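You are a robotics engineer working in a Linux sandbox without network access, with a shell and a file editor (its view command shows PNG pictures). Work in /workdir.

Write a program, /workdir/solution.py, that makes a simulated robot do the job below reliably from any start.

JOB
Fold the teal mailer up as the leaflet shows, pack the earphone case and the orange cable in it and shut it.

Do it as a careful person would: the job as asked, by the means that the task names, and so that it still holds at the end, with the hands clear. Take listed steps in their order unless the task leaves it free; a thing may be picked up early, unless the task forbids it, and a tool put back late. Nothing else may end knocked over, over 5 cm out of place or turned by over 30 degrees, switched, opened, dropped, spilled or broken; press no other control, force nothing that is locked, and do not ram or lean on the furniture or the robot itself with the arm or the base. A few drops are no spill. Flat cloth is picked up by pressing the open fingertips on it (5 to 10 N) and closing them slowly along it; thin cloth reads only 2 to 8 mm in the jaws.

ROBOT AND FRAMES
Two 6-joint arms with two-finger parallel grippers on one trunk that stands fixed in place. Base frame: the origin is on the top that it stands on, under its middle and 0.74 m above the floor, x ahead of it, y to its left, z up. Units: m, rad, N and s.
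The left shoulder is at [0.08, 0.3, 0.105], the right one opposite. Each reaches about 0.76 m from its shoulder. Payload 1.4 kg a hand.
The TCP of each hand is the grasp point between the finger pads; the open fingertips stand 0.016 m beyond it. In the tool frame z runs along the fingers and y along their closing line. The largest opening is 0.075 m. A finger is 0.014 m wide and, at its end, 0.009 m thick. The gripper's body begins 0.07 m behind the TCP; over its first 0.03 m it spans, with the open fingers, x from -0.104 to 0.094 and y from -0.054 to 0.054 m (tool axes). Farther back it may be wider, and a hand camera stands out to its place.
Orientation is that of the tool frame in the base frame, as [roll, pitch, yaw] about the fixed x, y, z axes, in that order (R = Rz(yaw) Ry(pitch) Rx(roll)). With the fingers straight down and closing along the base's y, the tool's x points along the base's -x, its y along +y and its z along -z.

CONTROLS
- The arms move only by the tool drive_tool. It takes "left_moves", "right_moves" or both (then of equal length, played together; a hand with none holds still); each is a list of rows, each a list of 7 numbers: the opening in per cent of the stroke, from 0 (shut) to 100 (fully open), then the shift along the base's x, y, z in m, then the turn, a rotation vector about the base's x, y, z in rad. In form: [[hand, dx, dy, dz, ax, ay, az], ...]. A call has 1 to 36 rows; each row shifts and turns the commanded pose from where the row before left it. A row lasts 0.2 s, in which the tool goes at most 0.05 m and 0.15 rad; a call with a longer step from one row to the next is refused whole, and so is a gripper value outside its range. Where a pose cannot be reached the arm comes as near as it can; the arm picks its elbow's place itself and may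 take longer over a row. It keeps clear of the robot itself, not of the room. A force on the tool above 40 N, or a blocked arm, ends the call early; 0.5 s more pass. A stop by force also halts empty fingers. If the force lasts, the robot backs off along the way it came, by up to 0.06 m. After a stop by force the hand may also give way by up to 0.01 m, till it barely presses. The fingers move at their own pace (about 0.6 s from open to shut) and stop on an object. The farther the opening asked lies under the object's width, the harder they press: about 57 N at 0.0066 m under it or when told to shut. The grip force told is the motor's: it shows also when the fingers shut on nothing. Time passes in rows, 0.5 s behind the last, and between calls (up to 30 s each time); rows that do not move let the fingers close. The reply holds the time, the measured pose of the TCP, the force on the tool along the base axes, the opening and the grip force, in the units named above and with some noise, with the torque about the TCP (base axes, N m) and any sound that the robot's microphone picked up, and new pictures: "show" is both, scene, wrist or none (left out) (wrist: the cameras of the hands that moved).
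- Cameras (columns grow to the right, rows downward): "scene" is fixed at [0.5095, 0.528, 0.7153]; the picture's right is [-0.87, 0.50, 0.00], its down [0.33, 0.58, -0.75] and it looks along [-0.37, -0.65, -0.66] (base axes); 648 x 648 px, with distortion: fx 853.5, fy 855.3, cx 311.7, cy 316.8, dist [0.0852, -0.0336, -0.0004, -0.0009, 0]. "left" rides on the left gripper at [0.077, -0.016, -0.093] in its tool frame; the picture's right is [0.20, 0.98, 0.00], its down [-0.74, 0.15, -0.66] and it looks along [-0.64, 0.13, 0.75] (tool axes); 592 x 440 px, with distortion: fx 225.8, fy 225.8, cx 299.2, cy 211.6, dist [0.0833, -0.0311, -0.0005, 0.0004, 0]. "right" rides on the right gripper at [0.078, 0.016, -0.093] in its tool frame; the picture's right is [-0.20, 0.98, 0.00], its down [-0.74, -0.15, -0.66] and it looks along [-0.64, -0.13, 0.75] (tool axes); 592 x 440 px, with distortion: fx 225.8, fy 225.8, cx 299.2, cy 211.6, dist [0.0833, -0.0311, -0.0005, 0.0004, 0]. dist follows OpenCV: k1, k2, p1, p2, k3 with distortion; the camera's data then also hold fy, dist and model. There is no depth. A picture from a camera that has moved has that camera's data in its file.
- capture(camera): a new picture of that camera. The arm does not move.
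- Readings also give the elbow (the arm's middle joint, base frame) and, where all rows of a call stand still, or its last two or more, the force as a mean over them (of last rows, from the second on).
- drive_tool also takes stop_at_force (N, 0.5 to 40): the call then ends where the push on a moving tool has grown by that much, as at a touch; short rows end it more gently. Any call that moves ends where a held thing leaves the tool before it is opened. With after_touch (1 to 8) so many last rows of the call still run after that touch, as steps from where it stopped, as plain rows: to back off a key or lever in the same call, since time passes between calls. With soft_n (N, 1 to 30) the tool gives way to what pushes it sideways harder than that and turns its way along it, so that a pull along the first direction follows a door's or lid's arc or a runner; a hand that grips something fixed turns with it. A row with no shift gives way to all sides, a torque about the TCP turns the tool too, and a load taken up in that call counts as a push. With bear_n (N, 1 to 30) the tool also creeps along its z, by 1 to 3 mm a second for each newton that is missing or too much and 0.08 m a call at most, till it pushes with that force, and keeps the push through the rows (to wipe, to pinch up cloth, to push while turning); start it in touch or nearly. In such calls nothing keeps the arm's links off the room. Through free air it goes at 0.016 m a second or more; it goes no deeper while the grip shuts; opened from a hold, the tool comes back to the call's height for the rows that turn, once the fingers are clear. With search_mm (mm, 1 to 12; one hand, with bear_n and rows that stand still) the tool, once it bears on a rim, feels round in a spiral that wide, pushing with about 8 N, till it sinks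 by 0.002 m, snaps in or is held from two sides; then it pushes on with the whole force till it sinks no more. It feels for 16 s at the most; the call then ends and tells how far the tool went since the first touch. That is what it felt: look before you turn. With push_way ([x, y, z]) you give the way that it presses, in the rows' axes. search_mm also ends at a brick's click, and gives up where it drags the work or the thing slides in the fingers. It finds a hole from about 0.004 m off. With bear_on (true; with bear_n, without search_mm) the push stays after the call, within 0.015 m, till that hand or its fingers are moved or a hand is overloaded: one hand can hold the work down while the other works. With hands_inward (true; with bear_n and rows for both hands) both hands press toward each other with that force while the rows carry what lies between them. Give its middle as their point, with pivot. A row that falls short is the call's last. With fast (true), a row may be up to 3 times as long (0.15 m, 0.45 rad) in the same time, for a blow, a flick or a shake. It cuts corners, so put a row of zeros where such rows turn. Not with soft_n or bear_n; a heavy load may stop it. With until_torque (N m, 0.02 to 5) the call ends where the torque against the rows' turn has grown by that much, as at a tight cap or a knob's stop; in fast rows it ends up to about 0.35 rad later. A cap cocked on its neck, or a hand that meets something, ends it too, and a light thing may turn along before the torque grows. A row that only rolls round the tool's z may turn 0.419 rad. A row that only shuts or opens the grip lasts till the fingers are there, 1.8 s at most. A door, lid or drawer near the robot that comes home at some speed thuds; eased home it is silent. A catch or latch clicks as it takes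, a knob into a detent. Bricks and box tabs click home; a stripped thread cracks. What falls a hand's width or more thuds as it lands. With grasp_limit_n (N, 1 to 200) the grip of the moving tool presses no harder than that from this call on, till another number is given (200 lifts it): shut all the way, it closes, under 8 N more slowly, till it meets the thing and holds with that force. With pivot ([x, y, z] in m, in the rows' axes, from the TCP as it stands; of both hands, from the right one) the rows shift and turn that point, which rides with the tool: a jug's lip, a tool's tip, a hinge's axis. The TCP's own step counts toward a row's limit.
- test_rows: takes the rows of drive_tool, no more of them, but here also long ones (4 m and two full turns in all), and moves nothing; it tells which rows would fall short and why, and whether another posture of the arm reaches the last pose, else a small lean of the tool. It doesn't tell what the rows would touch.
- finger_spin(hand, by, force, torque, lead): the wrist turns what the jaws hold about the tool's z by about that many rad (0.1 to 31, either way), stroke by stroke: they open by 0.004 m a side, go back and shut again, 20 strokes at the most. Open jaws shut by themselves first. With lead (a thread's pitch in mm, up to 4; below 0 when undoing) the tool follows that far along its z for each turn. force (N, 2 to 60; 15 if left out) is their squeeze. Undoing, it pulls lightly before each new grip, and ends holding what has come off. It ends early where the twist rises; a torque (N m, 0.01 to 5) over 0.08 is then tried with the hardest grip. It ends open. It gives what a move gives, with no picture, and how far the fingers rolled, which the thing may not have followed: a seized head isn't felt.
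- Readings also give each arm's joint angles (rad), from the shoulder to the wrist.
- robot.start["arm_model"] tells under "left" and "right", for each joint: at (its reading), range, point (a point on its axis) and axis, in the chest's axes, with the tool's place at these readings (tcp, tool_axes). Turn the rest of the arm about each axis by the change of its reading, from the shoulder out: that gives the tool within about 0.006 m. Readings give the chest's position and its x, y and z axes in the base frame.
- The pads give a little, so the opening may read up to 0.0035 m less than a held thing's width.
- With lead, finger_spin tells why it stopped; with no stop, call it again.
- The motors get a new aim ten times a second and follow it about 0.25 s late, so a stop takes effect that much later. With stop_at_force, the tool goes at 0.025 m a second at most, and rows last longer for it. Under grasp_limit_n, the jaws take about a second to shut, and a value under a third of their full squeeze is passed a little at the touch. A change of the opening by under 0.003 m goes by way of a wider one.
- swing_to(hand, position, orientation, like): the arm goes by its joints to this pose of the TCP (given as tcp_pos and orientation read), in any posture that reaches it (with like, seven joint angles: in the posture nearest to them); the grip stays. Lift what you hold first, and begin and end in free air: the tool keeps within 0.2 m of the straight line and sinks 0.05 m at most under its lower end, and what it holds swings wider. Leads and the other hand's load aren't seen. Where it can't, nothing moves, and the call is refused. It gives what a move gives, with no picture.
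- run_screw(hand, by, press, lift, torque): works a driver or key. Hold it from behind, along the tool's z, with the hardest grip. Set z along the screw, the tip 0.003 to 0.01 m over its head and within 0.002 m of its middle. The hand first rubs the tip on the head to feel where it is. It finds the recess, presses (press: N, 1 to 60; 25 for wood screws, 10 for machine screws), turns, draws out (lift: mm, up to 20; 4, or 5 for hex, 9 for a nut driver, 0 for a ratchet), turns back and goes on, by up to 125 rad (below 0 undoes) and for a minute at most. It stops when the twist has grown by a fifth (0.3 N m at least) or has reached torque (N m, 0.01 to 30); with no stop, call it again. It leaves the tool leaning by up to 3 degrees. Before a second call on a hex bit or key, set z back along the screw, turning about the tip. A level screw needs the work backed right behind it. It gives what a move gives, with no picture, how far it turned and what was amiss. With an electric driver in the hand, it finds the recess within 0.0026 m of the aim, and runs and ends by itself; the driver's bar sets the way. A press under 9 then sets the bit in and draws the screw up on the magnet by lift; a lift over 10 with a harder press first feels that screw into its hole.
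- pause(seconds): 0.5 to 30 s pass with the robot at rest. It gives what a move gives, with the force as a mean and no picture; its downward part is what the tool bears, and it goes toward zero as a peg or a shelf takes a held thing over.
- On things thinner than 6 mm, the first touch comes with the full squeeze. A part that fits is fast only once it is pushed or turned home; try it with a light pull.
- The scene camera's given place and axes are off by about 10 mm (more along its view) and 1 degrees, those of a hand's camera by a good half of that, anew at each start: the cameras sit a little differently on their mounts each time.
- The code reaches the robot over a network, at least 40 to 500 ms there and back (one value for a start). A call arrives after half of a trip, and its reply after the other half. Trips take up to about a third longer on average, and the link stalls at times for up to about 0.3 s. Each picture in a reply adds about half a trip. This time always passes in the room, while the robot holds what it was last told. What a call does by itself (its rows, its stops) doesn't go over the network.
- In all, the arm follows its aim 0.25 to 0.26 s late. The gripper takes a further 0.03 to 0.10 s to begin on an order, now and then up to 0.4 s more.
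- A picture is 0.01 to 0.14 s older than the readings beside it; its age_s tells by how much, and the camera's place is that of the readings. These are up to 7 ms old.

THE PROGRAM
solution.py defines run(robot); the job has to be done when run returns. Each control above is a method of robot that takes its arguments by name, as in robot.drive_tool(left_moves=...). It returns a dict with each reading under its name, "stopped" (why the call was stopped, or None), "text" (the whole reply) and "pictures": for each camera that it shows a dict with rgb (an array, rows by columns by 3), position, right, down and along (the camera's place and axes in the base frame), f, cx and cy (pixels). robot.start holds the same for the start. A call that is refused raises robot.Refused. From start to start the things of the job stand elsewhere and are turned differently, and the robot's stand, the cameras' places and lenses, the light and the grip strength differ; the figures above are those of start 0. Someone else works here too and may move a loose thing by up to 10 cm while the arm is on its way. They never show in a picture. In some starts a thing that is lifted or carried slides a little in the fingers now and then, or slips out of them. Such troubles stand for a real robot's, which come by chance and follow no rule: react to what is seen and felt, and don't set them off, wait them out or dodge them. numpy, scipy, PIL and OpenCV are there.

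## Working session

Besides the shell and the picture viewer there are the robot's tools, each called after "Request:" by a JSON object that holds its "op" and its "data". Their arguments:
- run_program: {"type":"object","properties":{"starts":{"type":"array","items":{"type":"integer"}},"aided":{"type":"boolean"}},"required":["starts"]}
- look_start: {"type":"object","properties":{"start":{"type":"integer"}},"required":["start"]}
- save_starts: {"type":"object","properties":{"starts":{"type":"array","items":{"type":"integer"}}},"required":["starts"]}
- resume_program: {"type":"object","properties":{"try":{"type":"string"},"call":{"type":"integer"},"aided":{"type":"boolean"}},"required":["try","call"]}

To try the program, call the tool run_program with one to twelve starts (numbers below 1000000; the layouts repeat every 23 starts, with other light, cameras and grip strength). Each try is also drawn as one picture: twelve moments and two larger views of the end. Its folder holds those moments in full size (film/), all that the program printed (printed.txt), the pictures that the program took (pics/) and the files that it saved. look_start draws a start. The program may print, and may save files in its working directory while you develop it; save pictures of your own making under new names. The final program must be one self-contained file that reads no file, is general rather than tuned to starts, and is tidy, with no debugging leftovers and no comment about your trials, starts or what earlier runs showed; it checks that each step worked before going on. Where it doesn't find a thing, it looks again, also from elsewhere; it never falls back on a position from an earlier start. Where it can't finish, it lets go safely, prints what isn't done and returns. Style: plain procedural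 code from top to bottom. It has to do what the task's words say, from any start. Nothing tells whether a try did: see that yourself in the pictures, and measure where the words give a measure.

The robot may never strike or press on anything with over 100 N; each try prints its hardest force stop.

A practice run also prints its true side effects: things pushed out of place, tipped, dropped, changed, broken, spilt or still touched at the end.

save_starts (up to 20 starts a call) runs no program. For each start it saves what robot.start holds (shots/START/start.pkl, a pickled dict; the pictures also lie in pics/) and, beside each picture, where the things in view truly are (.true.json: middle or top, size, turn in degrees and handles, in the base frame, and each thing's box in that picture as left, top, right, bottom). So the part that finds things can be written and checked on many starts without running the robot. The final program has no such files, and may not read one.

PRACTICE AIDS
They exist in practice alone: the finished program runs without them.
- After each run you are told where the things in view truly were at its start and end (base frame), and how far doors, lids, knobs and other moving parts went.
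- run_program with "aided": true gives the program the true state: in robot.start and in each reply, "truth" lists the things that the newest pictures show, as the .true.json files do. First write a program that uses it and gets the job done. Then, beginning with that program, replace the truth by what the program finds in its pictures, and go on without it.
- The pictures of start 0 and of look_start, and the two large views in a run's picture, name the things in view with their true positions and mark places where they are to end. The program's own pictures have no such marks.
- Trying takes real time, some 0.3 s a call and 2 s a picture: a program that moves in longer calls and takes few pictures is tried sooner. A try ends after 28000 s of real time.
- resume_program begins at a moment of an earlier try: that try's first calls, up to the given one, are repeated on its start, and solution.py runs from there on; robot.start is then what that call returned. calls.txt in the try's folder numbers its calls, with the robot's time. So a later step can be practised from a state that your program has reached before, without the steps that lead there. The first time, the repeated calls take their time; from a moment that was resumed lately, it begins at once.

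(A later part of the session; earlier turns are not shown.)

```bash
cd /workdir; cat src/d_steps.py
```

```text
# ---------------------------------------------------------------- poses and moves that the steps share

def both(pose, *args):
    return pose(1, *args) | pose(-1, *args)


def watch(s):
    return at(s, (22, 172, 125), lean(90, 15, -90), OPEN)


def aside(s):
    return goal(s, (260, s * max(290, 260 + s * S['place'][1]), 140), lean(90 * s, 5, -70 * s), OPEN)


def ready(s, width=0):
    return at(s, (0, 200, 100), lean(90, 45, -50), width)


def along_wall(s, point, tilt, pitch, gap, width=None, push=(0, 0, 0)):
    """Jaws across a side wall; the inner pad's tip goes to the point while they are gap apart."""
    return at(s, point, turn(X, -tilt) @ turn(Y, pitch) @ DOWN, gap if width is None else width, -gap / 2, push)


def sideways(s, point, width, pad=0, roll=0, tilt=61, toward=90, push=(0, 0, 0)):
    """The hand comes from the side with its jaws along u."""
    return at(s, point, turn(Y, roll) @ lean(toward, tilt, toward - 180), width, pad, push)


def spring(stiffness, degrees, arm):
    """The force that holds a crease of this stiffness (N m per rad) at an angle, at this arm."""
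    return 1000 * stiffness * np.radians(0.46 * degrees + 5) * np.clip(degrees / 20, 0, 1) / arm


def press_down(pose, force, above=25):
    """Hold the card to the table; pose(z, force) gives the hand."""
    move(pose(above), slow(pose(2), 8), slow(pose(2, force), 8))


def push_home(s, step):
    """Push ever harder, until the fingertips have come to the step's goal."""
    pose, width, push = step[s]
    for share in (0.4, 0.7, 1, 1.3, 1.6):
        move(step | {s: (pose, width, share * push)}, speed=12)
        if (pose[:3, 3] - fingertips(s)[:3, 3]) @ push < 2 * np.linalg.norm(push):
            break


def shutting(pose):
    """Steps that shut the jaws gently; pose(width) gives the hand."""
    return [lasting(pose(34), 2)] + [pose(width) for width in (27, 21, 16, 11, 7, 4, 0, 0)]


def carry(target, hands, parts=5):
    """Slide the mailer to a new place; hands() gives the poses that hold it."""
    start, steps = S['place'], []
    for share in np.arange(1, parts + 1) / parts:
        S['place'] = start + share * (np.array(target) - start)
        steps.append(hands())
    move(*steps, speed=10)


def working_place(y=0, yaw=0, x=305):
    return np.array([min(x, S['edge'] - 18), y, yaw])


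def in_mailer(point):
    return carried(np.linalg.inv(mailer_frame(S['place'])), point)


def front_grip(s, width=0, z=22, v=None, u=57.5, force=0, against=0):
    return at(s, (u, S['hold'] if v is None else v, z), lean(82, 37, -90), width, push=(-against, 0, -force))


def check_unmoved():
    last = S['place']
    look()
    require(np.abs(S['place'] - last).max() < 15, 'the mailer has been moved')


def grip_front(s):
    """Take the front wall in the jaws, and bring the mailer back if it lies far out of the way."""
    S['hold'] = 45
    move(front_grip(s, OPEN, 115, 160), front_grip(s, OPEN, 95, 90), front_grip(s, OPEN, 85))
    check_unmoved()
    move(slow(front_grip(s, OPEN), 20), *shutting(lambda width: front_grip(s, width)))
    look(front=86)
    u, v, z = in_mailer(fingertips(s)[:3, 3])
    require(read_width(s) > 1.2 and abs(u - 60) < 12 and z < 40, 'the front wall is not in the jaws')
    S['hold'] = s * v
    if (np.abs(S['place'] - working_place()) > (80, 65, 25)).any():
        move(aside(-s))
        carry(working_place(), lambda: front_grip(s))
        move(watch(-s))
        look()


def release_front(s):
    move(slow(front_grip(s), 12), *[front_grip(s, width) for width in (8, 15, 22, 30)],
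         front_grip(s, 30, 90), front_grip(s, 30, 100, 130, 40))


def withdraw():
    """Let go, draw the hands back along their fingers and bring them aside."""
    def back(s, far, up):
        pose = poses[s]
        return goal(s, pose[:3, 3] - far * pose[:3, 2] + up * Z, pose[:3, :3], min(OPEN, widths[s] + 25))

    def outward(s):
        u, v, z = in_mailer(fingertips(s)[:3, 3])
        return at(s, (np.clip(u, -60, 40), max(s * v, 210), max(z, 110)), lean(90, 40, -60), min(OPEN, widths[s] + 25))

    for s in (1, -1):
        take_stock(s)
    poses, widths = {s: fingertips(s) for s in (1, -1)}, {s: read_width(s) for s in (1, -1)}
    busy = [s for s in (1, -1) if np.abs(in_mailer(poses[s][:3, 3])[1]) < 240 or poses[s][2, 3] < 60]
    for s in sorted(busy, key=lambda s: 1.2 < widths[s] < 8):  # a hand that holds the card lets go last
        with suppress(Trouble):
            move(lasting(back(s, 0, 0), 4), back(s, 40, 3), back(s, 65, 25), speed=15, grasp_limit_n=200)
    for s in busy:
        with suppress(Trouble):
            move(outward(s), speed=25)
    move(both(aside), speed=25)


# ---------------------------------------------------------------- getting ready

def calibrate(postures, views):
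    """Learn the errors of the joints and cameras from views of the flat blank."""
    for posture in postures:
        move(posture)
        views = views + take(1, -1)
    known = {key: S[key] for key in ('errors', 'certainty')}
    S['angles'] = np.zeros(len(KEYS))
    search(views[:3], S['place'], (15, 15, 6), (15, 15, 6))
    if fit(views, np.zeros(len(KEYS)), (45, 35, 25, 18, 12, 8, 5, 4, 4), learn=True) < 0.8:
        S.update(known)
        raise Trouble('the views of the flat mailer do not agree')
    S['edge_views'] += views
    front, left = (table_edge(S['edge_views'], axis) for axis in (0, 1))
    require(front < 500, "the table's front edge is not in sight")
    S.update({'edge': front, 'left edge': left})
    S['views'] = views
    for s in (1, -1):
        take_stock(s)


def find_blank():
    S.update(place=np.array([250., 0, 0]), edge_views=[])
    move(both(lambda s: at(s, (0, 290, 150), lean(90, 5, -80), OPEN)))
    views = take(1, -1, 0)
    search(views, (220, -40, 0), (120, 220, 56), (20, 20, 8))
    found = S['place']
    S['place'] = np.array([max(found[0], 250), np.clip(found[1], -130, 100), 0])
    postures = [both(lambda s: at(s, (0, 160, 110), lean(90, 10, -70), OPEN)),
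                both(lambda s: at(s, (10, 150, 90), lean(90, 35, -40), OPEN)),
                both(lambda s: at(s, (-10, 110, 100), DOWN, OPEN))]
    S['place'] = found
    calibrate(postures, views)


def peer(s, width=OPEN):
    """A pose from which the hand's camera sees into the box."""
    return at(s, (4, 25, 90), lean(90, 0, -90), width)


def find(thing):
    """Where the thing lies; the hands look round for it if need be."""
    def far(x, y):
        return [both(lambda s: goal(s, (x, s * y, 140), lean(90 * s, 5, -70 * s), OPEN))]

    tour = [far(260, 290), far(260, 420), far(300, 500), far(270, 220)]
    if len(S['latched']) == 2:
        tour.append([watch(1), peer(1)])
    while (seen := spot(thing, S['views'])) is None or seen[3] < 0.4:
        require(tour, f'the {thing} is not in sight')
        move(*tour.pop(0))
        S['views'] = take(1, -1, 0)
    return seen


def reachable(s, steps):
    """Whether the hand can take these poses without meeting its limits or the robot."""
    rows, q, last = [], S['posture'][s], S['sent'][s]
    for step in steps:
        pose = step[s][0]
        q = inverse(s, pose, q)
        tips, asked = forward(s, q)[0], command(s, q, np.zeros(3))
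        if np.linalg.norm(tips[:3, 3] - pose[:3, 3]) > 2 or np.linalg.norm(turn_between(tips, pose)) > 0.05:
            return False
        rows.append([100., *map(float, (asked[:3, 3] - last[:3, 3]) / 1000), *map(float, turn_between(last, asked))])
        last = asked
    return 'every row is in reach' in S['robot'].test_rows(**{NAME[s] + '_moves': rows})['text']


def over(s, place, rotation, z, width=OPEN):
    """The hand at height z over a thing, on a way in that leans half as much as the fingers."""
    way = Z - rotation[:, 2]
    return goal(s, np.r_[place[:2], 10] + (z - 10) * way / way[2], rotation, width)


def choose_grip(s, seen, grips):
    """The first of the grips, at the least tilt, that the hand can take with room to spare. A grip
    is (the hand's turn against the thing's length, the yaw that the hand should be near)."""
    to_base = S['arm'][s]['points'][0, :2] - seen[:2]
    nearer = seen[:2] + 14 * to_base / np.linalg.norm(to_base)
    for against, near in grips:
        yaw = (seen[2] + against - near + 90) % 180 - 90 + near
        for rotation in (lean(yaw, tilt, yaw) for tilt in (0, 12, 25, 38)):
            if reachable(s, [over(s, seen, rotation, z) for z in (70, 35, 4)] + [over(s, nearer, rotation, 2)]):
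                return against, rotation
    raise Trouble('no grip is in reach')


def pick_up(thing, s, grips):
    """Take the thing with hand s; returns where it lay, the grip's turn and the hand's rotation."""
    seen = find(thing)
    for _ in range(4):
        against, rotation = choose_grip(s, seen, grips)
        move(over(s, seen, rotation, 70))
        last, S['views'] = seen, take(s)
        seen = find(thing)
        if np.hypot(*(seen - last)[:2]) < 6 and abs((seen[2] - last[2] + 90) % 180 - 90) < 8:
            break
    else:
        raise Trouble(f'the {thing} does not lie still')
    move(over(s, seen, rotation, 30), slow(over(s, seen, rotation, 4), 10))
    move(lasting(over(s, seen, rotation, 4, 0), 5), grasp_limit_n=30)
    move(over(s, seen, rotation, 70, 0), speed=20)
    check_hold(thing, s)
    return seen, against, rotation


def holds(thing, s):
    return read_width(s) > 0.35 * SIZES[thing][1]


def check_hold(thing, s):
    require(holds(thing, s), f'the {thing} is not in the hand')


def put_down(s, place, rotation):
    move(over(s, place, rotation, 70, 0), over(s, place, rotation, 20, 0), slow(over(s, place, rotation, 3, 0), 8), speed=30)
    move(lasting(over(s, place, rotation, 3), 4), slow(over(s, place, rotation, 70), 20), grasp_limit_n=200)


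def park_case():
    """Set the case down where the mailer does not pass and the left hand can take it later."""
    def parked(x, y, yaw, _):
        return y < 0 or (x > 190 and y > 275 and abs(yaw % 180 - 90) < 30)

    if parked(*find('earphone case')):
        return
    _, against, rotation = pick_up('earphone case', 1, [(0, -60), (90, 0)])
    heading = np.degrees(np.arctan2(-rotation[1, 0], -rotation[0, 0]))
    put_down(1, (228, 305), turn(Z, against - 80 - heading) @ rotation)
    S['views'] = take(1)
    require(parked(*find('earphone case')), "the earphone case lies in the mailer's way")


def drag(route):
    """Take the blank by the rims of its front ears and slide it from place to place."""
    def beside(v, z):
        return both(lambda s: at(s, (82, v, z), tilts[s]))

    def skimming(s, v):
        """The finger barely touches the table, and dips once it is past the edge."""
        past = carried(mailer_frame(S['place']), np.array([82., s * v, 0]))[0] - S['edge']
        return at(s, (82, v, max(floors[s] - np.interp(past, (38, 54), (2.5, 7)), -12)), tilts[s])

    def clear_of_shoulder(s):
        u, v = [82, 168] - in_mailer(S['arm'][s]['points'][0])[:2] * [1, s]
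        return lean(np.degrees(np.arctan2(v, u)), np.interp(np.hypot(u, v), (130, 190, 420, 500), (25, 0, 0, -18)), 0)

    for _ in range(4):
        last, tilts = S['place'], {s: clear_of_shoulder(s) for s in (1, -1)}
        move(beside(168, 70))
        look()
        if np.abs(S['place'] - last).max() < 10:
            break
    move(beside(168, 25), slow(beside(168, -12), 8))
    floors = {s: fingertips(s)[2, 3] for s in (1, -1)}
    move(beside(168, 4), both(skimming, 160), both(skimming, 132), speed=8)
    if abs(np.linalg.norm((fingertips(1) - fingertips(-1))[:3, 3]) - 298) < 14:
        for target in route:
            carry(target + 0.04 * (target - S['place']) * X, lambda: both(skimming, 132))
    move(both(skimming, 170), beside(170, 70), speed=20)
    look()


def way_to_edge():
    """The places at which the blank lies with its front wall over the table's edge. A short table needs three: the lid
    only comes up well ahead of the trunk, the side flap has to get round the case, and the right hand needs room."""
    x = S['edge']
    return np.array([(x - 17, 32, 0)] if x > 338 else [(349, 32, 0), (343, 138, 0), (x - 12, 138, 0)])


def bring_to(route):
    for _ in range(4):
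        if (np.abs(S['place'] - route[-1]) < (6, 14, 3.5)).all():
            return
        drag(route[np.abs(route - S['place'])[:, 1].argmin():])
    raise Trouble("the mailer does not come to the table's edge")


def calibrate_at_edge():
    bring_to(way_to_edge()[:1])
    calibrate([both(lambda s: at(s, (-40, 110, 110), DOWN, OPEN)),
               both(lambda s: along_wall(s, (0, 110, 70), 30, 22, 50)),
               both(lambda s: at(s, (-30, 200, 70), lean(90, 50, -30), OPEN)),
               both(lambda s: at(s, (0, 150, 60), lean(90, 37, -90), OPEN)),
               both(ready, OPEN)], S['views'][-3:])
    move(both(watch))


# ---------------------------------------------------------------- the front and back walls

def across_lid(point, tilt, roll, push=(0, 0, 0), toward=90):
    """The right hand, wide open, with the pad of its lower finger at the point."""
    return at(-1, point, lean(toward, tilt, toward - 90 + roll), OPEN, 37, push)


def under_lid(degrees, arm, v, tilt, roll, off, stiffness=0.5):
    point, way = on('back', -56.5 - arm, v, off, back=degrees)
    return across_lid(point, tilt, roll, way * spring(stiffness, degrees, arm))


def beside_lid(degrees):
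    """The way by which the right hand comes to the half raised lid."""
    return [across_lid((-20, 210, 100), 40, 30, toward=92),
            *[under_lid(degrees, 108, v, 66, 0.85 * degrees + 3, 12, 0) for v in (170, 92)]]


def lift_lid():
    """Tip the blank on the table's edge, slip a finger under the lid's wing and lift the lid half way."""
    def lever(z):
        return at(1, (104, 60, z), lean(150, 15, -30))

    def anchor(z, force=0):
        return at(1, (-46 if overhangs else 0, 0, z), lean(46 if overhangs else 54, 46, -90), push=(0, 0, -force))

    bring_to(way_to_edge()[:1])
    ledge = S['edge'] + 20 - S['place'][0]
    overhangs = len(way_to_edge()) > 1  # then the blank is held close to the back crease, which leaves the lid less room
    rest = 44 if overhangs else 52
    move(lever(70) | ready(-1, OPEN), lever(25) | across_lid((-90, 165, 70), 30, 0),
         across_lid((-160, 155, 35), 62, 10), across_lid((-168, 155, 12), 66, 10))
    move(lever(-0.29 * (104 - ledge)), speed=6)
    move(across_lid((-170, 105, 12), 66, 10), speed=15)
    move(slow(lever(25), 8), anchor(45))
    press_down(anchor, 23)
    farther = [] if overhangs else [under_lid(105, 102, 88, 66, 75, -8), under_lid(85, 105, 90, 66, 68, -5, 0.3)]
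    move(under_lid(20, 112, 98, 66, 20, 4), under_lid(40, 110, 95, 66, 38, 1), under_lid(62, 108, 92, 66, 55, -2),
         under_lid(85, 105, 90, 66, 68, -5), *farther, under_lid(62, 108, 90, 66, 55, -2, 0), *beside_lid(rest)[:0:-1], speed=15)
    move(beside_lid(rest)[0], slow(anchor(4), 15), anchor(30), both(ready), both(watch))
    look(back=rest)
    require(angle('back') > 30, 'the lid has not come up')


def raise_back():
    """Swing the lid far over, so that the back wall stays up."""
    def anchor(z, force=0):
        return at(1, (14, 112, z), lean(88, 54, 0), push=(0, 0, -force))

    bring_to(way_to_edge())
    way_in = beside_lid(angle('back'))
    move(ready(1) | ready(-1, OPEN), anchor(25) | way_in[0], way_in[1], slow(way_in[2], 20))
    press_down(anchor, 25)
    move(under_lid(62, 108, 84, 66, 55, -2, 0.2), under_lid(85, 105, 80, 66, 68, -5), under_lid(105, 102, 74, 66, 75, -8),
         under_lid(122, 100, 70, 64, 78, -9), under_lid(138, 98, 70, 60, 80, -10), under_lid(152, 98, 70, 56, 80, -10), speed=15)
    move(under_lid(122, 100, 72, 64, 78, -5, 0.2), under_lid(100, 102, 76, 66, 75, -2, 0), under_lid(85, 105, 80, 66, 68, 3, 0),
         *beside_lid(76)[:0:-1], speed=12)
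    move(way_in[0], slow(anchor(4), 15), anchor(30), both(ready), both(watch))
    look(back=72)
    require(angle('back') > 60, 'the back wall has not come up')


def raise_front():
    def anchor(z, force=0):
        return at(1, (-15, -15, z), lean(92, 30, -90), push=(0, 0, -force))

    def fold(degrees, toward, tilt, arm, off, stiffness=0.45):
        point, way = on('front', 56.5 + arm, np.interp(degrees, (0, 30, 90), (70, 62, 35)), off, front=degrees)
        return at(-1, point, lean(toward, tilt, np.interp(degrees, (0, 60), (18, 0))), push=way * spring(stiffness, degrees, arm))

    move(at(-1, (100, 150, 70), lean(100, 35, 0)) | at(1, (30, 100, 40), lean(92, 42, -45)),
         at(1, (10, 40, 30), lean(92, 33, -82)), at(-1, (138, 72, 20), lean(88, 60, 18)) | anchor(25))
    press_down(anchor, 19)
    move(at(-1, (136, 70, -30), lean(88, 60, 18)), at(-1, (110, 70, -30), lean(82, 61, 18)), speed=15)
    move(fold(0, 82, 61, 54, 20), fold(30, 81, 61, 52, 12), fold(60, 79, 61, 50, 8), fold(90, 76, 58, 50, 8),
         fold(115, 74, 54, 48, 8), fold(135, 75, 50, 48, 7), fold(155, 77, 48, 50, 6, 0.5), speed=12)
    push_home(-1, fold(164, 77, 48, 50, 4, 0.8))
    wait(10)
    move(fold(135, 80, 47, 48, 9, 0), fold(110, 80, 47, 48, 11, 0), fold(85, 80, 47, 48, 13, 0),
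         fold(80, 80, 47, 95, 13, 0), speed=15)
    move(slow(anchor(4), 15), anchor(40), at(1, (0, 60, 85), lean(90, 34, -85)),
         at(1, (0, 150, 95), lean(90, 45, -50)) | at(-1, (20, 200, 100), lean(95, 45, -30)), both(watch))
    look(front=90, front_ear=-20)
    require(angle('front') > 78, 'the front wall has not come up')


def set_back():
    """Bend the back wall far over by itself, so that it stays upright."""
    def anchor(z, force=0, v=122):
        return at(1, (-2, v, z), lean(90, 54, 0), push=(0, 0, -force))

    def fold(degrees, toward, tilt, off, stiffness=0.45):
        point, way = on('back', -104.5, 60, off, back=degrees)
        return at(-1, point, lean(toward, tilt, -90), push=way * spring(stiffness, degrees, 48))

    move(both(ready), anchor(70, v=150) | at(-1, (-85, 200, 70), lean(125, 58, -70)),
         anchor(25) | at(-1, (-98, 165, 42), lean(148, 62, -90)))
    press_down(anchor, 24)
    move(at(-1, (-98, 60, 42), lean(150, 62, -90)), speed=25)
    move(fold(72, 150, 62, 8, 0), fold(90, 145, 56, 8, 0.1), fold(108, 140, 48, 8, 0.2), fold(125, 135, 38, 7, 0.3),
         fold(140, 130, 30, 6), fold(155, 125, 25, 5, 0.55), fold(172, 122, 22, 5, 0.6), speed=12)
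    wait(10)
    move(fold(135, 130, 32, 7, 0), fold(110, 140, 48, 9, 0), fold(85, 145, 56, 11, 0),
         at(-1, (-88, 60, 46), lean(145, 58, -90)), speed=15)
    move(at(-1, (-88, 170, 48), lean(140, 58, -90)), at(-1, (-40, 210, 100), lean(100, 45, -50)), speed=25)
    move(slow(anchor(4), 15), anchor(30), both(ready), both(watch))
    look(back=95, back_ear=-35, lid=0, front=72)
    require(angle('back') > 84, 'the back wall does not stand upright')


# ---------------------------------------------------------------- the ears

def fold_back_ear(s):
    def fold(degrees, off=8, stiffness=0.08, back=86):
        point, way = on('back ear', -78, 128, off, back=back, back_ear=degrees)
        return at(s, point, lean(90, 55, -10), push=way * spring(stiffness, degrees, 38))

    move(at(s, (-30, 190, 70), lean(90, 50, -30)), at(s, (-80, 168, 40), lean(90, 55, -10)),
         at(s, (-104, 158, 26), lean(90, 55, -10)), at(s, (-106, 124, 23), lean(90, 55, -10)))
    move(fold(-35, 14), fold(-10, 12), fold(25, 11), fold(60), fold(90), fold(115), fold(138), speed=12)
    push_home(s, fold(164, 2, 0.1, 80))
    wait(8)
    move(fold(140, 8, 0), fold(115, 8, 0), fold(90, 14, 0), at(s, (-20, 160, 50), lean(90, 55, -10)), speed=20)


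def fold_front_ear(s):
    def finger(point, push=(0, 0, 0)):
        return at(s, point, lean(90, 39, -90), push=push)

    def fold(degrees, off=9, stiffness=0.07):
        point, way = on('front ear', 78.5, 130, off, front=89, front_ear=degrees)
        return finger(point, way * spring(stiffness, degrees, 40))

    ahead = max(100, 96 - 0.35 * angle('front_ear', s))
    move(at(s, (10, 165, 90), lean(90, 48, -50)), finger((50, 150, 90)), finger((ahead, 130, 85)), finger((ahead, 127, 22)))
    move(fold(-10, 12), fold(25), fold(60), fold(90), fold(115), fold(135), speed=12)
    push_home(s, fold(150, 7))
    wait(7)
    move(fold(135, 9, 0), fold(115, 9, 0), fold(90, 14, 0), finger((15, 130, 40)), speed=20)
    move(finger((15, 160, 100)))


def fold_ears(s):
    """Fold in the ears of one side that still stand out, while the other hand holds the front wall."""
    grip_front(-s)
    carry(working_place(yaw=-14 * s), lambda: front_grip(-s) | ready(s))
    look()
    if angle('back_ear', s) < 80:
        fold_back_ear(s)
        move(ready(s))
        look(side=s, back=80, back_ear=95)
    if angle('front_ear', s) < 80:
        fold_front_ear(s)
    release_front(-s)
    move(both(watch))
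    look(side=s, back=77, back_ear=95, front_ear=95)
    require(min(angle('back_ear', s), angle('front_ear', s)) >= 80, 'an ear still stands out')


# ---------------------------------------------------------------- the side walls

def flatten_wing(s):
    """Push the lid's wing back out of the side flap's way, while the other hand holds the front wall."""
    def fold(degrees, off, force=0):
        point, way = on('wing', -176, 118, -CARD - off, back=angle('back'), lid=angle('lid'), wing=degrees)
        return sideways(s, point, 0, push=-force * way)

    bent = angle('wing', s)
    move(sideways(s, (-5, 165, 130), 0), slow(fold(bent, 24), 25), slow(fold(0, 8, 1), 8), slow(fold(-14, 6, 2), 8))
    wait(1)
    move(slow(fold(0, 24), 15), sideways(s, (-5, 185, 125), 0), ready(s))


def make_way(s):
    """The back wall must stand nearly upright, so that its ear fits under the side wall's top,
    and yet the lid's wing must stay behind the rising flap."""
    carry(working_place(18 * s, x=320), lambda: front_grip(-s) | at(s, (0, 220, 100), lean(95, 48, -35)))
    look()
    if s < 0 or angle('wing', s) > 12:  # the lid was lifted by its right wing
        flatten_wing(s)
        look(side=s, wing=2, back=84)
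    for _ in range(3):
        if 82 < angle('back') < 90 - 0.5 * angle('lid'):
            return
        grip_lid(s)
        release_lid(s)
        move(ready(s))
        look(back=87)
    raise Trouble("the back wall does not stand so that the side wall can be rolled")


def raise_side(s):
    """Tip the mailer to get a finger under the side flap, stand its outer wall up and bend the rest inward."""
    def finger(v, z):
        return at(s, (2, v, z), lean(90, 58, 0))

    def tipped(degrees):
        rotation = turn(X, -degrees)
        return at(-s, rotation @ [57.5, S['hold'] - 94.5, 22] + 94.5 * Y, rotation @ lean(82, 37, -90))

    def lift(outer, bend, arm, off, tilt, pitch, force, width=0):
        point, way = on('inner', 0, 163.2 + arm, off, outer=outer, top=0.6 * bend, inner=0.4 * bend)
        return along_wall(s, point, tilt, pitch, width, push=way * force)

    move(finger(245, 50), lasting(slow(finger(245, 15) | tipped(10), 12), 8), slow(finger(204, 15), 12))
    move(lasting(front_grip(-s), 5), front_grip(-s, force=14), speed=8)
    for step in (lift(25, 6, 41, 16, 58, 5, 0), lift(45, 8, 37, 10, 58, 10, 1), lift(65, 10, 35, 7, 60, 14, 1)):
        move(step, speed=12)
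        if np.linalg.norm((fingertips(s) - step[s][0])[:3, 3]) > 13:
            move(finger(175, 30), finger(184, 9), finger(250, 9), finger(250, 50), speed=8)  # out from under the rim
            raise Trouble('the fingers have caught on the side flap')
    carry(latching_place(s), lambda: lift(65, 10, 35, 7, 60, 14, 1) | front_grip(-s), 8)
    look(side=s, outer=62, top=5, inner=5)
    require(angle('outer', s) > 40, 'the side flap has not come up')
    move(front_grip(-s, force=14) | lift(68, 10, 35, 6, 60, 20, 1),
         *[lift(68 + width / 12, 10, 35 + width / 25, 6, 60, 22, 1, width) for width in np.linspace(5, OPEN, 11)],
         lift(90, 14, 42, 3, 60, 24, 1.5, OPEN), speed=12)
    move(curl(s, 35, 25, 56, 25, (0, -2, -1), gap=72), curl(s, 55, 42, 48, 26, (0, -2, -2), slack=2),
         curl(s, 72, 55, 40, 28, (0, -1, -3)), speed=12)


def gather_side(s):
    """Stand a side wall up again that has sprung half open."""
    def jaws(v, z):
        return along_wall(s, (-4, v, z), 33, 28, OPEN)

    carry(latching_place(s), lambda: front_grip(-s) | jaws(110, 120), 8)
    look()
    move(jaws(92, 86) | front_grip(-s, force=14), jaws(60, 88), jaws(33, 84), speed=12)


def latching_place(s):
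    return working_place(25 * s, 12 * s, 297)


def curl(s, bend, top, tilt, pitch, push, arm=42, u=-8, gap=None, slack=0):
    """The inner pad bends the inner wall, in all by bend, while the outer pad backs the outer wall."""
    point = on('inner', u, 163.2 + arm, outer=90, top=top, inner=bend - top)[0]
    across, slant = 94.8 + slack - point[1], np.radians(tilt)
    if gap is None:
        gap = across / np.cos(slant) if tilt > 0 else across * np.cos(slant) - (65 - point[2]) * np.sin(slant)
    return lasting(along_wall(s, point, tilt, pitch, min(gap, OPEN), push=push), 2)


def latch_side(s):
    """Roll the inner wall down over the ears and squeeze it against the outer one."""
    def clamp(u, width, force, tilt=-5):
        return along_wall(s, (u, 82 - 0.5 * (tilt + 5), 31), tilt, 20, 14, width, -force * turn(Y, 18) @ Z)

    def curl_down(u):
        move(curl(s, 112, 88, 14, 25, (0, 0, -3), 40, u), curl(s, 125, 95, 7, 23, (0, 0, -4), 38, (u - 15) / 2),
             curl(s, 140, 100, 2, 21, (0, 0, -4), 37, -15))

    clicks = S['clicks']
    move(curl(s, 87, 63, 33, 28, (0, -1, -3), u=-10), speed=12)
    release_front(-s)
    move(watch(-s))
    look(side=s, outer=90, top=68, inner=22)
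    require(angle('top', s) + angle('inner', s) > 50, 'the side wall has not bent over')
    move(curl(s, 98, 72, 24, 27, (0, 0, -3), 42, -12))
    curl_down(-13)
    if fingertips(s)[2, 3] > 41:  # stuck on the inner wall: come down anew, nearer to the back
        move(*[curl(s, 105, 80, 18, 26, (0, 0, 0), 42, u) for u in (-8, -20)], speed=10)
        look(side=s, outer=90, top=80, inner=25)
        curl_down(-18)
    for u in (-15, -19, -23):
        move(curl(s, 152, 100, -2, 20, (0, 0, -4), 36, u), curl(s, 160, 100, -5, 20, (0, 0, -4), 35, u))
        move(*[clamp(u, width, 4) for width in (19, 14, 8, 0, 0, 0)])
        if read_width(s) < 11.5:
            move(lasting(clamp(u, 0, 10, -13), 4))
            move(lasting(clamp(u, 0, 14, -22), 4))
            if S['clicks'] == clicks:
                move(lasting(clamp(u, 0, 20, -12), 5), grasp_limit_n=15)
            move(lasting(clamp(u, 0, 2), 4))
            break
    pose = fingertips(s)
    away = mailer_frame(S['place'])[:3, :3]
    move(lasting(goal(s, pose[:3, 3], pose[:3, :3], 38), 3),
         goal(s, pose[:3, 3] + away @ [14, 5 * s, 45], turn(away[:, 0], -10 * s) @ pose[:3, :3], 38), speed=15,
         grasp_limit_n=200)
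    move(watch(s))
    look(side=s, outer=90, top=78, inner=101)


def press_side(s, clicked):
    """Press on the side wall's top till its tabs have clicked into their slots."""
    def on_top(u, z, force=0):
        return along_wall(s, (u, 87, z), 0, 17, 0, push=(0, 0, -force))

    for n, (u, force) in enumerate(((0, 16), (0, 23), (20, 23), (-12, 23))):
        if n and clicked():
            break
        move(lasting(on_top(u, 80), 4), slow(on_top(u, 68), 10), slow(on_top(u, 66, force), 8))
        low = fingertips(s)[2, 3] < 54
        move(slow(on_top(u, 70), 15), on_top(u, 80))
        require(not low, 'the side wall does not stand')
    move(along_wall(s, (15, 95, 85), 10, 12, 0), watch(s))


def roll_side(s):
    clicks = S.setdefault(('clicks before', s), S['clicks'])
    grip_front(-s)
    make_way(s)
    if angle('top', s) + angle('inner', s) < 50:
        raise_side(s)
    else:
        gather_side(s)
    latch_side(s)
    press_side(s, lambda: S['clicks'] >= clicks + 2)
    require(S['clicks'] > clicks, "the side wall's tabs have not clicked")
    for name, degrees in (('outer', 90), ('top', 84), ('inner', 95), ('back ear', 90), ('front ear', 90)):
        S['angles'][index(name, s)] = degrees
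    S['latched'].add(s)
    look()


def centre():
    grip_front(1)
    carry(working_place(), lambda: front_grip(1) | watch(-1))
    release_front(1)
    move(both(watch))
    look()
```

```bash
cd /workdir; grep -v REACH runs/108_start221/printed.txt | cut -c1-200 | tail -60; cat dev/pr.sh
```

```text
[317] release_front:1 l(42,131,99) e(2,1,-1) w30 |   
[318] centre:4 l(23,173,123) e(1,1,-2) w75 r(23,-171,125) e(1,1,0) w75 |   
[322] LOOK centre:5 309,5,-1 B=85 Cl=82 Cr=81 EBl=87 EBr=90 EFl=89 EFr=90 F=86 Il=94 Ir=94 Ol=85 Or=87 T=3 Wr=3 [0.86]
== case 322 t574
   SPOT earphone case None None
[323] find:10 l(-52,283,140) e(3,-1,0) w75 r(-41,-293,139) e(3,3,-1) w75 |   
   SPOT earphone case [232.3 306.5 100.6   0.9] None
   OVER earphone case 269.0 [-82.4 300.    0. ]
[328] fetch:3 l(-52,283,140) e(3,-1,0) w75 r(-41,-293,139) e(3,3,-1) w75 |   
   SPOT earphone case [232.3 306.5 100.6   0.9] None
[330] pick_up:5 l(-81,300,71) e(1,0,1) w75 |   
   SPOT earphone case [230.3 305.4 100.3   0.9] None
[333] pick_up:12 l(-84,299,5) e(1,0,1) w75 |   
[334] pick_up:13 l(-84,300,4) e(0,1,0) w0 |   
[335] pick_up:14 l(-85,300,68) e(0,1,-2) w0 |   
Trouble in packing the earphone case: the earphone case is not in the hand
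[336] withdraw:20 l(-54,285,138) e(0,1,-2) w75 r(-43,-293,139) e(1,3,-1) w75 |   
[341] regroup:7 l(22,175,124) e(0,3,-1) w75 r(21,-173,125) e(-1,-1,0) w75 |   
[345] LOOK regroup:8 309,5,-1 B=85 Cl=82 Cr=81 EBl=87 EBr=90 EFl=89 EFr=90 F=86 Il=94 Ir=94 Ol=85 Or=88 T=3 Wr=3 [0.86]
   SPOT earphone case None None
[346] find:10 l(-54,283,140) e(1,0,0) w75 r(-43,-293,140) e(1,3,0) w75 |   
   SPOT earphone case [158.9 262.6 100.8   0.9] None
   OVER earphone case 223.5 [-155.1  254.5    0. ]
[351] fetch:3 l(-54,283,140) e(1,0,0) w75 r(-43,-293,140) e(1,3,0) w75 |   
   SPOT earphone case [158.9 262.6 100.8   0.9] None
Trouble in packing the earphone case: no grip is in reach
[356] withdraw:20 l(-54,283,140) e(1,0,0) w75 r(-43,-293,140) e(1,3,0) w75 |   
[361] regroup:7 l(21,175,124) e(-1,3,-1) w75 r(20,-173,124) e(-2,-1,-1) w75 |   
[365] LOOK regroup:8 310,5,-1 B=85 Cl=82 Cr=80 EBl=87 EBr=90 EFl=89 EFr=90 F=86 Il=94 Ir=94 Ol=85 Or=87 T=2 Wr=3 [0.85]
   SPOT earphone case None None
[366] find:10 l(-52,283,140) e(3,-1,0) w75 r(-42,-292,139) e(2,4,-1) w75 |   
   SPOT earphone case [158.8 262.8 101.3   0.9] None
   OVER earphone case 223.8 [-155.5  254.6    0. ]
[371] fetch:3 l(-52,283,139) e(3,-1,-1) w75 r(-42,-292,139) e(2,4,-1) w75 |   
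   SPOT earphone case [158.8 262.8 101.3   0.9] None
Trouble in packing the earphone case: no grip is in reach
[376] withdraw:20 l(-52,283,139) e(3,-1,-1) w75 r(-42,-292,139) e(2,4,-1) w75 |   
[381] regroup:7 l(21,175,124) e(-1,3,-1) w75 r(22,-172,124) e(0,0,-1) w75 |   
[385] LOOK regroup:8 309,5,-1 B=85 Cl=82 Cr=80 EBl=87 EBr=90 EFl=89 EFr=90 F=86 Il=94 Ir=94 Ol=85 Or=87 T=2 Wr=3 [0.84]
   SPOT earphone case None None
[386] find:10 l(-52,283,139) e(3,0,-1) w75 r(-41,-292,140) e(2,4,0) w75 |   
   SPOT earphone case [158.6 262.6 100.3   0.9] None
   OVER earphone case 223.2 [-155.6  254.3    0. ]
[391] fetch:3 l(-52,283,139) e(3,-1,-1) w75 r(-42,-293,140) e(2,3,0) w75 |   
   SPOT earphone case [158.6 262.6 100.3   0.9] None
Trouble in packing the earphone case: no grip is in reach
[396] withdraw:20 l(-52,283,139) e(3,-1,-1) w75 r(-42,-293,139) e(2,3,-1) w75 |   
[401] regroup:7 l(21,175,125) e(-1,3,0) w75 r(22,-173,125) e(0,-1,0) w75 |   
[405] LOOK regroup:8 309,5,-1 B=85 Cl=82 Cr=80 EBl=87 EBr=90 EFl=88 EFr=90 F=86 Il=94 Ir=94 Ol=85 Or=88 T=2 Wr=3 [0.85]
   SPOT earphone case None None
[406] find:10 l(-52,282,139) e(2,-2,-1) w75 r(-41,-293,140) e(3,3,0) w75 |   
   SPOT earphone case [158.9 262.3 100.    0.9] None
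   OVER earphone case 223.2 [-155.2  254.3    0. ]
[411] fetch:3 l(-53,282,139) e(2,-2,-1) w75 r(-42,-293,140) e(2,3,0) w75 |   
   SPOT earphone case [158.9 262.3 100.    0.9] None
Trouble in packing the earphone case: no grip is in reach
[416] withdraw:20 l(-53,282,139) e(2,-2,-1) w75 r(-42,-293,140) e(2,3,0) w75 |   
Not done: packing the earphone case, packing the orange cable, shutting the lid
END 416 t649 None 
                                                                                                                                                                                                        
#!/bin/bash
# pr.sh run [from] [to]
d=$(ls -d /workdir/runs/${1}* | sort -V | tail -1); echo $d
grep -v '^ *$' $d/printed.txt | awk "/== ${2}/{p=1} /== ${3:-XX}/{p=0} p" | sed 's/latch_side/la/; s/stopped in row//; s/; the commanded.*//' | cut -c1-${W:-170}
```

```bash
cd /workdir; cat dev/feas.py; cat dev/dry.py; cat dev/mk.py; cat src/c_find.py
```

```text
"""feasibility of a stage as a function of the mailer's place"""
exec(open('/workdir/dev/off.py').read()); exec(open('/workdir/dev/clear.py').read())
import copy
REC={}
def move(*steps,speed=40,**o):
    f=sys._getframe(1)
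    while f.f_code.co_name in ('press_down','push_home','carry','insist','<lambda>'): f=f.f_back
    tag=f'{f.f_code.co_name}:{f.f_lineno-f.f_code.co_firstlineno}'
    for step in steps:
        for s in (1,-1):
            if s not in step: continue
            a=S['goal'][s][0]; n=max(1,int(np.linalg.norm(turn_between(a,step[s][0]))/0.5+np.linalg.norm((a-step[s][0])[:3,3])/80))
            for sh in np.arange(1,n+1)/n:
                g=blend(a,step[s][0],sh); q=S['posture'][s]=inverse(s,g,S['posture'][s]); tips=forward(s,q)[0]
                _,tw,_=forward(s,q); F=step[s][2]; tq=tw@np.r_[F,np.cross(tips[:3,3],F)]/1000
                c=clearance(s,q+tq/STIFFNESS-joint_errors(s)); e=np.linalg.norm(tips[:3,3]-g[:3,3]); an=np.degrees(np.linalg.norm(turn_between(tips,g)))
                r=REC.setdefault((tag,s),[999,0,0]); r[0]=min(r[0],c)
                if sh==1: r[1]=max(r[1],e); r[2]=max(r[2],an)
            S['goal'][s]=step[s]
def fingertips(s): return S['goal'][s][0]
def wait(x): pass
def settle(): pass
def take(*a): return []
def take_stock(s): pass
def read_width(s): return 9
def look(side=0,**k):
    for n,d in k.items():
        for s in [side] if side else [1,-1]: S['angles'][index(n,s)]=d
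def require(c,w): pass
def holds(*a): return True
def state(run,stage):
    snaps=pickle.load(open(run_dir(run)+'/snaps.pkl','rb')); S.clear(); S.update(clicks=0,latched=set(),adrift=set()); S.update(copy.deepcopy(snaps[stage][1])); REC.clear()
def worst(lim=12,ang=6):
    return ' '.join(f"{t}{NAME[s][0]}({r[0]:.0f},{r[1]:.0f},{r[2]:.0f})" for (t,s),r in REC.items() if r[0]<lim or r[1]>1.5 or r[2]>ang)
def summary(): 
    v=np.array(list(REC.values())); return v[:,0].min(),v[:,1].max(),v[:,2].max()
from scipy.spatial import ConvexHull
def hand_gap(s,tips,width,panels):
    fr=folded(S['angles'],S['place'])[0]; ks=[index(*p) for p in panels]
    P=np.r_[carried(fr[RIM_PANEL],RIM)[np.isin(RIM_PANEL,ks)],carried(fr[SPOT_PANEL],SPOTS)[np.isin(SPOT_PANEL,ks)]]
    P=carried(np.linalg.inv(tips),P)
    finger=np.array([(7,0,-1),(7,4,-1),(-7,0,-1),(-7,4,-1),(8,12,-28),(10,0,-84),(10,20,-84),(-62,0,-84),(-62,20,-84)])
    parts=[(finger+[0,width/2,0])*[1,side,1] for side in (1,-1)]+[CUBE*[36,54,20]+[-18,0,-105],CUBE*[55,20,22]+[45,-16*s,-125],CUBE*[32,32,45]+[0,0,-140]]
    return min((P@h[:,:3].T+h[:,3]).max(1).min() for h in (ConvexHull(p).equations for p in parts))
def along(s,steps,panels,n=5):
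    out=[]
    for step in steps:
        a=S['goal'][s][0]; r=[999,999,0]
        for sh in np.arange(1,n+1)/n:
            g=blend(a,step[s][0],sh); q=S['posture'][s]=inverse(s,g,S['posture'][s]); tips=forward(s,q)[0]
            r=[min(r[0],clearance(s,q-joint_errors(s))),min(r[1],hand_gap(s,tips,step[s][1],panels)),max(r[2],np.degrees(np.linalg.norm(turn_between(tips,g))))]
        S['goal'][s]=step[s]; out.append('(%d,%d,%d)'%tuple(r))
    return ' '.join(out)
"""kinematic dry run of the stages from a snapshot: dry.py run stage [last]"""
exec(open('/workdir/dev/off.py').read())
snaps=pickle.load(open(run_dir(sys.argv[1])+'/snaps.pkl','rb')); L=load(sys.argv[1])
name,st,n,_,_=snaps[sys.argv[2]]; S['clicks']=0; S.update(st)
l=[x for x in L if x['n']<=n][-1]
class Fake:
    def __init__(o): o.r=dict(l['reply'],text='',stopped=None,heard='click'); o.tcp={s:S['sent'][s].copy() for s in (1,-1)}; o.t=0
    def drive_tool(o,left_moves=None,right_moves=None,**k):
        for s,rows in ((1,left_moves),(-1,right_moves)):
            for r in rows or []:
                T=o.tcp[s]; o.tcp[s]=frame(Rotation.from_rotvec(r[4:]).as_matrix()@T[:3,:3],T[:3,3]+1000*np.array(r[1:4]))
            if rows:
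                q=S['posture'][s]-joint_errors(s); o.r[NAME[s]+'_joint angles']=[q[0],q[1],0,*q[2:]]; o.r[NAME[s]+'_gripper_width']=max(rows[-1][0]*0.00075,0.009)+0.02*(rows[-1][0]==0 and 'grasp_limit_n' in k)
                o.r[NAME[s]+'_tcp_pos']=o.tcp[s][:3,3]/1000; o.r[NAME[s]+'_orientation']=Rotation.from_matrix(o.tcp[s][:3,:3]).as_euler('xyz')
                tips=forward(s,S['posture'][s])[0]; g=S['goal'][s][0]; e=np.linalg.norm(tips[:3,3]-g[:3,3]); a=np.degrees(np.linalg.norm(turn_between(tips,g)))
                if e>1 or a>2: print('  short',NAME[s],sys._getframe(3).f_code.co_name,sys._getframe(3).f_lineno-sys._getframe(3).f_code.co_firstlineno,round(e),round(a),np.degrees(q).round())
        o.t+=0.2*len(left_moves or right_moves)+0.8
        return dict(o.r)
    def pause(o,seconds): o.t+=seconds; return dict(o.r)
    def capture(o,camera): return {'pictures':{NAME[s]:{**p,'rgb':cv2.imdecode(p['rgb'],-1)} for s,p in l['raw']}}
    def test_rows(o,**k): return {'text':'every row is in reach'}
S['robot']=Fake(); S['reply']=S['robot'].r; S['views']=[]
Fake.Refused=KeyError; S.setdefault('latched',set()); S.setdefault('adrift',set()); S.setdefault('left edge',335)
def look(side=0,**k):
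    for n,d in k.items():
        for s in [side] if side else [1,-1]: S['angles'][index(n,s)]=d
def holds(*a): return True
def require(c,w):
    if not c: print('  require',w)
def spot(t,v): return np.array({'earphone case':(232,295,100,.8),'orange cable':(200,-420,70,.8)}[t],float)
names='find park edge lift back front setback earsL earsR sideL sideR centre case cable lid end'.split()
for name,(w,stage,*a) in list(zip(names,JOB))[names.index(sys.argv[2]):]:
    print('==',name,round(S['robot'].t)); stage(*a)
    if name=='sideR': grip_front(1); gather_side(-1); latch_side(-1); withdraw()
print('ok',round(S['robot'].t))
S['angles'][index('lid')]=5; S['angles'][index('wing',-1)]=103; close_lid(); close_lid(); print('again ok')
#!/usr/bin/env python3
"""mk.py [truth] [last=stage] [from=run:stage] [skip=a,b]"""
import sys,glob,pickle,base64,zlib
A=dict((a.split('=')+[1])[:2] for a in sys.argv[1:])
src=''.join(open(f).read() for f in sorted(glob.glob('/workdir/src/[a-y]_*.py')))+open('/workdir/dev/truth.py').read()+open('/workdir/dev/shim.py').read()
res=None
if 'exp' in A: src+=open('/workdir/dev/'+A['exp']+'.py').read()
if 'from' in A:
    r,st=A['from'].split(':'); blobs=[]
    for d in sum((sorted(glob.glob(f'/workdir/runs/{x}*')) for x in r.split(',')),[]):
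        s=pickle.load(open(d+'/snaps.pkl','rb'))
        if st in s: blobs.append(s[st]); print(d.split('/')[-1],s[st][2],end='; ')
    res=base64.b64encode(zlib.compress(pickle.dumps(blobs))).decode()
src+=f"\nTRUTH={'truth' in A}\nLAST={A.get('last')!r}\nSKIP={A.get('skip','').split(',')!r}\nPICS={A.get('pics','').split(',')!r}\nRESUME={res!r}\n"
compile(src,'solution.py','exec'); open('/workdir/solution.py','w').write(src); print('built',src.count('\n'))


def judge(views, starts, doubt):
    """Fit the mailer to the views; returns how well they agree with it then, up to 1."""
    covered = match(views, starts, doubt)
    return min(covered, fit(views, doubt, (12, 8, 5, 4, 4)))


def survey(views):
    """Seek the mailer all round its last place, with every crease in doubt that is not latched."""
    doubt = np.array([1. if s in S['latched'] and name != 'wing' else 15 for name, s in KEYS])
    doubt[0] = 0
    last = np.r_[S['place'], S['angles']]
    search(views, S['place'], (110, 110, 30), (10, 10, 6))
    require(judge(views, [last, np.r_[S['place'], S['angles']]], doubt) > 0.45, 'the mailer is not seen lying as it should')


def interpret(views, side, expected):
    before = np.r_[S['place'], S['angles']]
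    doubt = np.array([15. if name == 'wing' else 3 for name, _ in KEYS])
    doubt[0] = 0
    for name, degrees in expected.items():
        for s in [side] if side else [1, -1]:
            S['angles'][index(name, s)], doubt[index(name, s)] = degrees, 15
    if expected.get('tuck', 0) > 105:  # if it has slipped out of the jaws, it has sprung far back
        doubt[index('tuck')] = 50
    after = np.r_[S['place'], S['angles']]
    if judge(views, [after, (before + after) / 2, before] if expected else [after], doubt) < 0.62:
        S.update(place=after[:3], angles=after[3:])
        survey(views)


def look(side=0, **expected):
    """Look at the mailer from where the hands are. The creases named have been worked on and
    should stand at about these angles."""
    S['views'] = take(1, -1, 0)
    interpret(S['views'], side, expected)


def angle(name, s=1):
    return S['angles'][index(name, s)]


# ---------------------------------------------------------------- the table and the loose things

TABLE = np.moveaxis(np.mgrid[-60:480:2., -700:600:2.], 0, -1)
SIZES = {'earphone case': (62, 46, 20), 'orange cable': (102, 29, 19)}


def from_above(view, image, z, outside=0):
    """The image as a map of the level plane at height z."""
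    pixels, depths = project(view, camera(view)[0], np.dstack([TABLE, np.full(TABLE.shape[:2], z)]))
    return np.where(depths > 20, pick(image.astype(np.float32), pixels, outside), outside)


def table_edge(views, axis):
    """The x (axis 0) or y (axis 1) at which the table's pale top meets the wooden strip along its
    front or its left side; inf if that is not in sight."""
    def mapped(view, image):
        return np.moveaxis(from_above(view, image & (view['hidden'] == 0), 0), axis, 0) > 0.5

    cells, places = np.moveaxis(TABLE, axis, 0)[6:-6, :, [axis, 1 - axis]], []
    for view in views:
        red, green, _ = view['rgb']
        strip, top = mapped(view, red > 1.55 * green), mapped(view, (np.abs(np.log(red / green)) < 0.25) & (green > 70))
        meets = top[:-12] & top[3:-9] & ~strip[5:-7] & strip[6:-6] & strip[9:-3] & (np.abs(cells[..., 1]) < 340)
        places += [place - [1, 30] for place in cells[meets] if place[0] > 220]
    if len(places) < 30:
        return np.inf
    out, along = np.transpose(places)
    lines = [(np.median(out - slope * along), slope) for slope in np.arange(-0.08, 0.081, 0.005)]
    return min(lines, key=lambda line: np.minimum(np.abs(out - line[0] - line[1] * along), 8).mean() + 5 * abs(line[1]))[0]


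def spot(thing, views):
    """(x, y, yaw, share in sight) of the thing in the view that shows most of it, or None."""
    length, width, height = SIZES[thing]
    best = None
    for view in views:
        red, green, blue = view['rgb']
        warm, yellow = np.log(red / green), np.log(green / blue)
        top = TABLE[..., 0] < S['edge']
        if thing == 'earphone case':
            coloured = (yellow < -0.22) & (warm > 0.02) & (warm - yellow > 0.42)
        else:
            coloured = (warm > 0.33) & (yellow > 0.45) & (yellow > 0.7 * warm)
            top &= TABLE[..., 1] < S['left edge'] - 15  # the wooden strip has nearly the cable's colour
        layers = [cv2.morphologyEx(np.uint8(from_above(view, coloured, z) > 0.5), cv2.MORPH_CLOSE, np.ones((6, 6)))
                  for z in (0.3 * height, 0.75 * height)]
        count, labels = cv2.connectedComponents(cv2.morphologyEx(layers[0] & layers[1] & top, cv2.MORPH_OPEN, np.ones((3, 3))))
        for label in range(1, count):
            cells = TABLE[labels == label]
            (x, y), (a, b), yaw = cv2.minAreaRect(cells.astype(np.float32))
            a, b, yaw = (a, b, yaw) if a > b else (b, a, yaw + 90)
            share = 4 * len(cells) / (length * width)
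            slant = np.hypot(*(view['camera'][:2, 3] - (x, y))) / view['camera'][2, 3]
            worth = min(share, 0.7) - 0.1 * (view['side'] == 0) - slant / 25
            if share > 0.1 and a < 1.4 * length and b < width + 22 and slant < 2.5 and (not best or worth > best[0]):
                best = worth, np.array([x, y, yaw, share])
```

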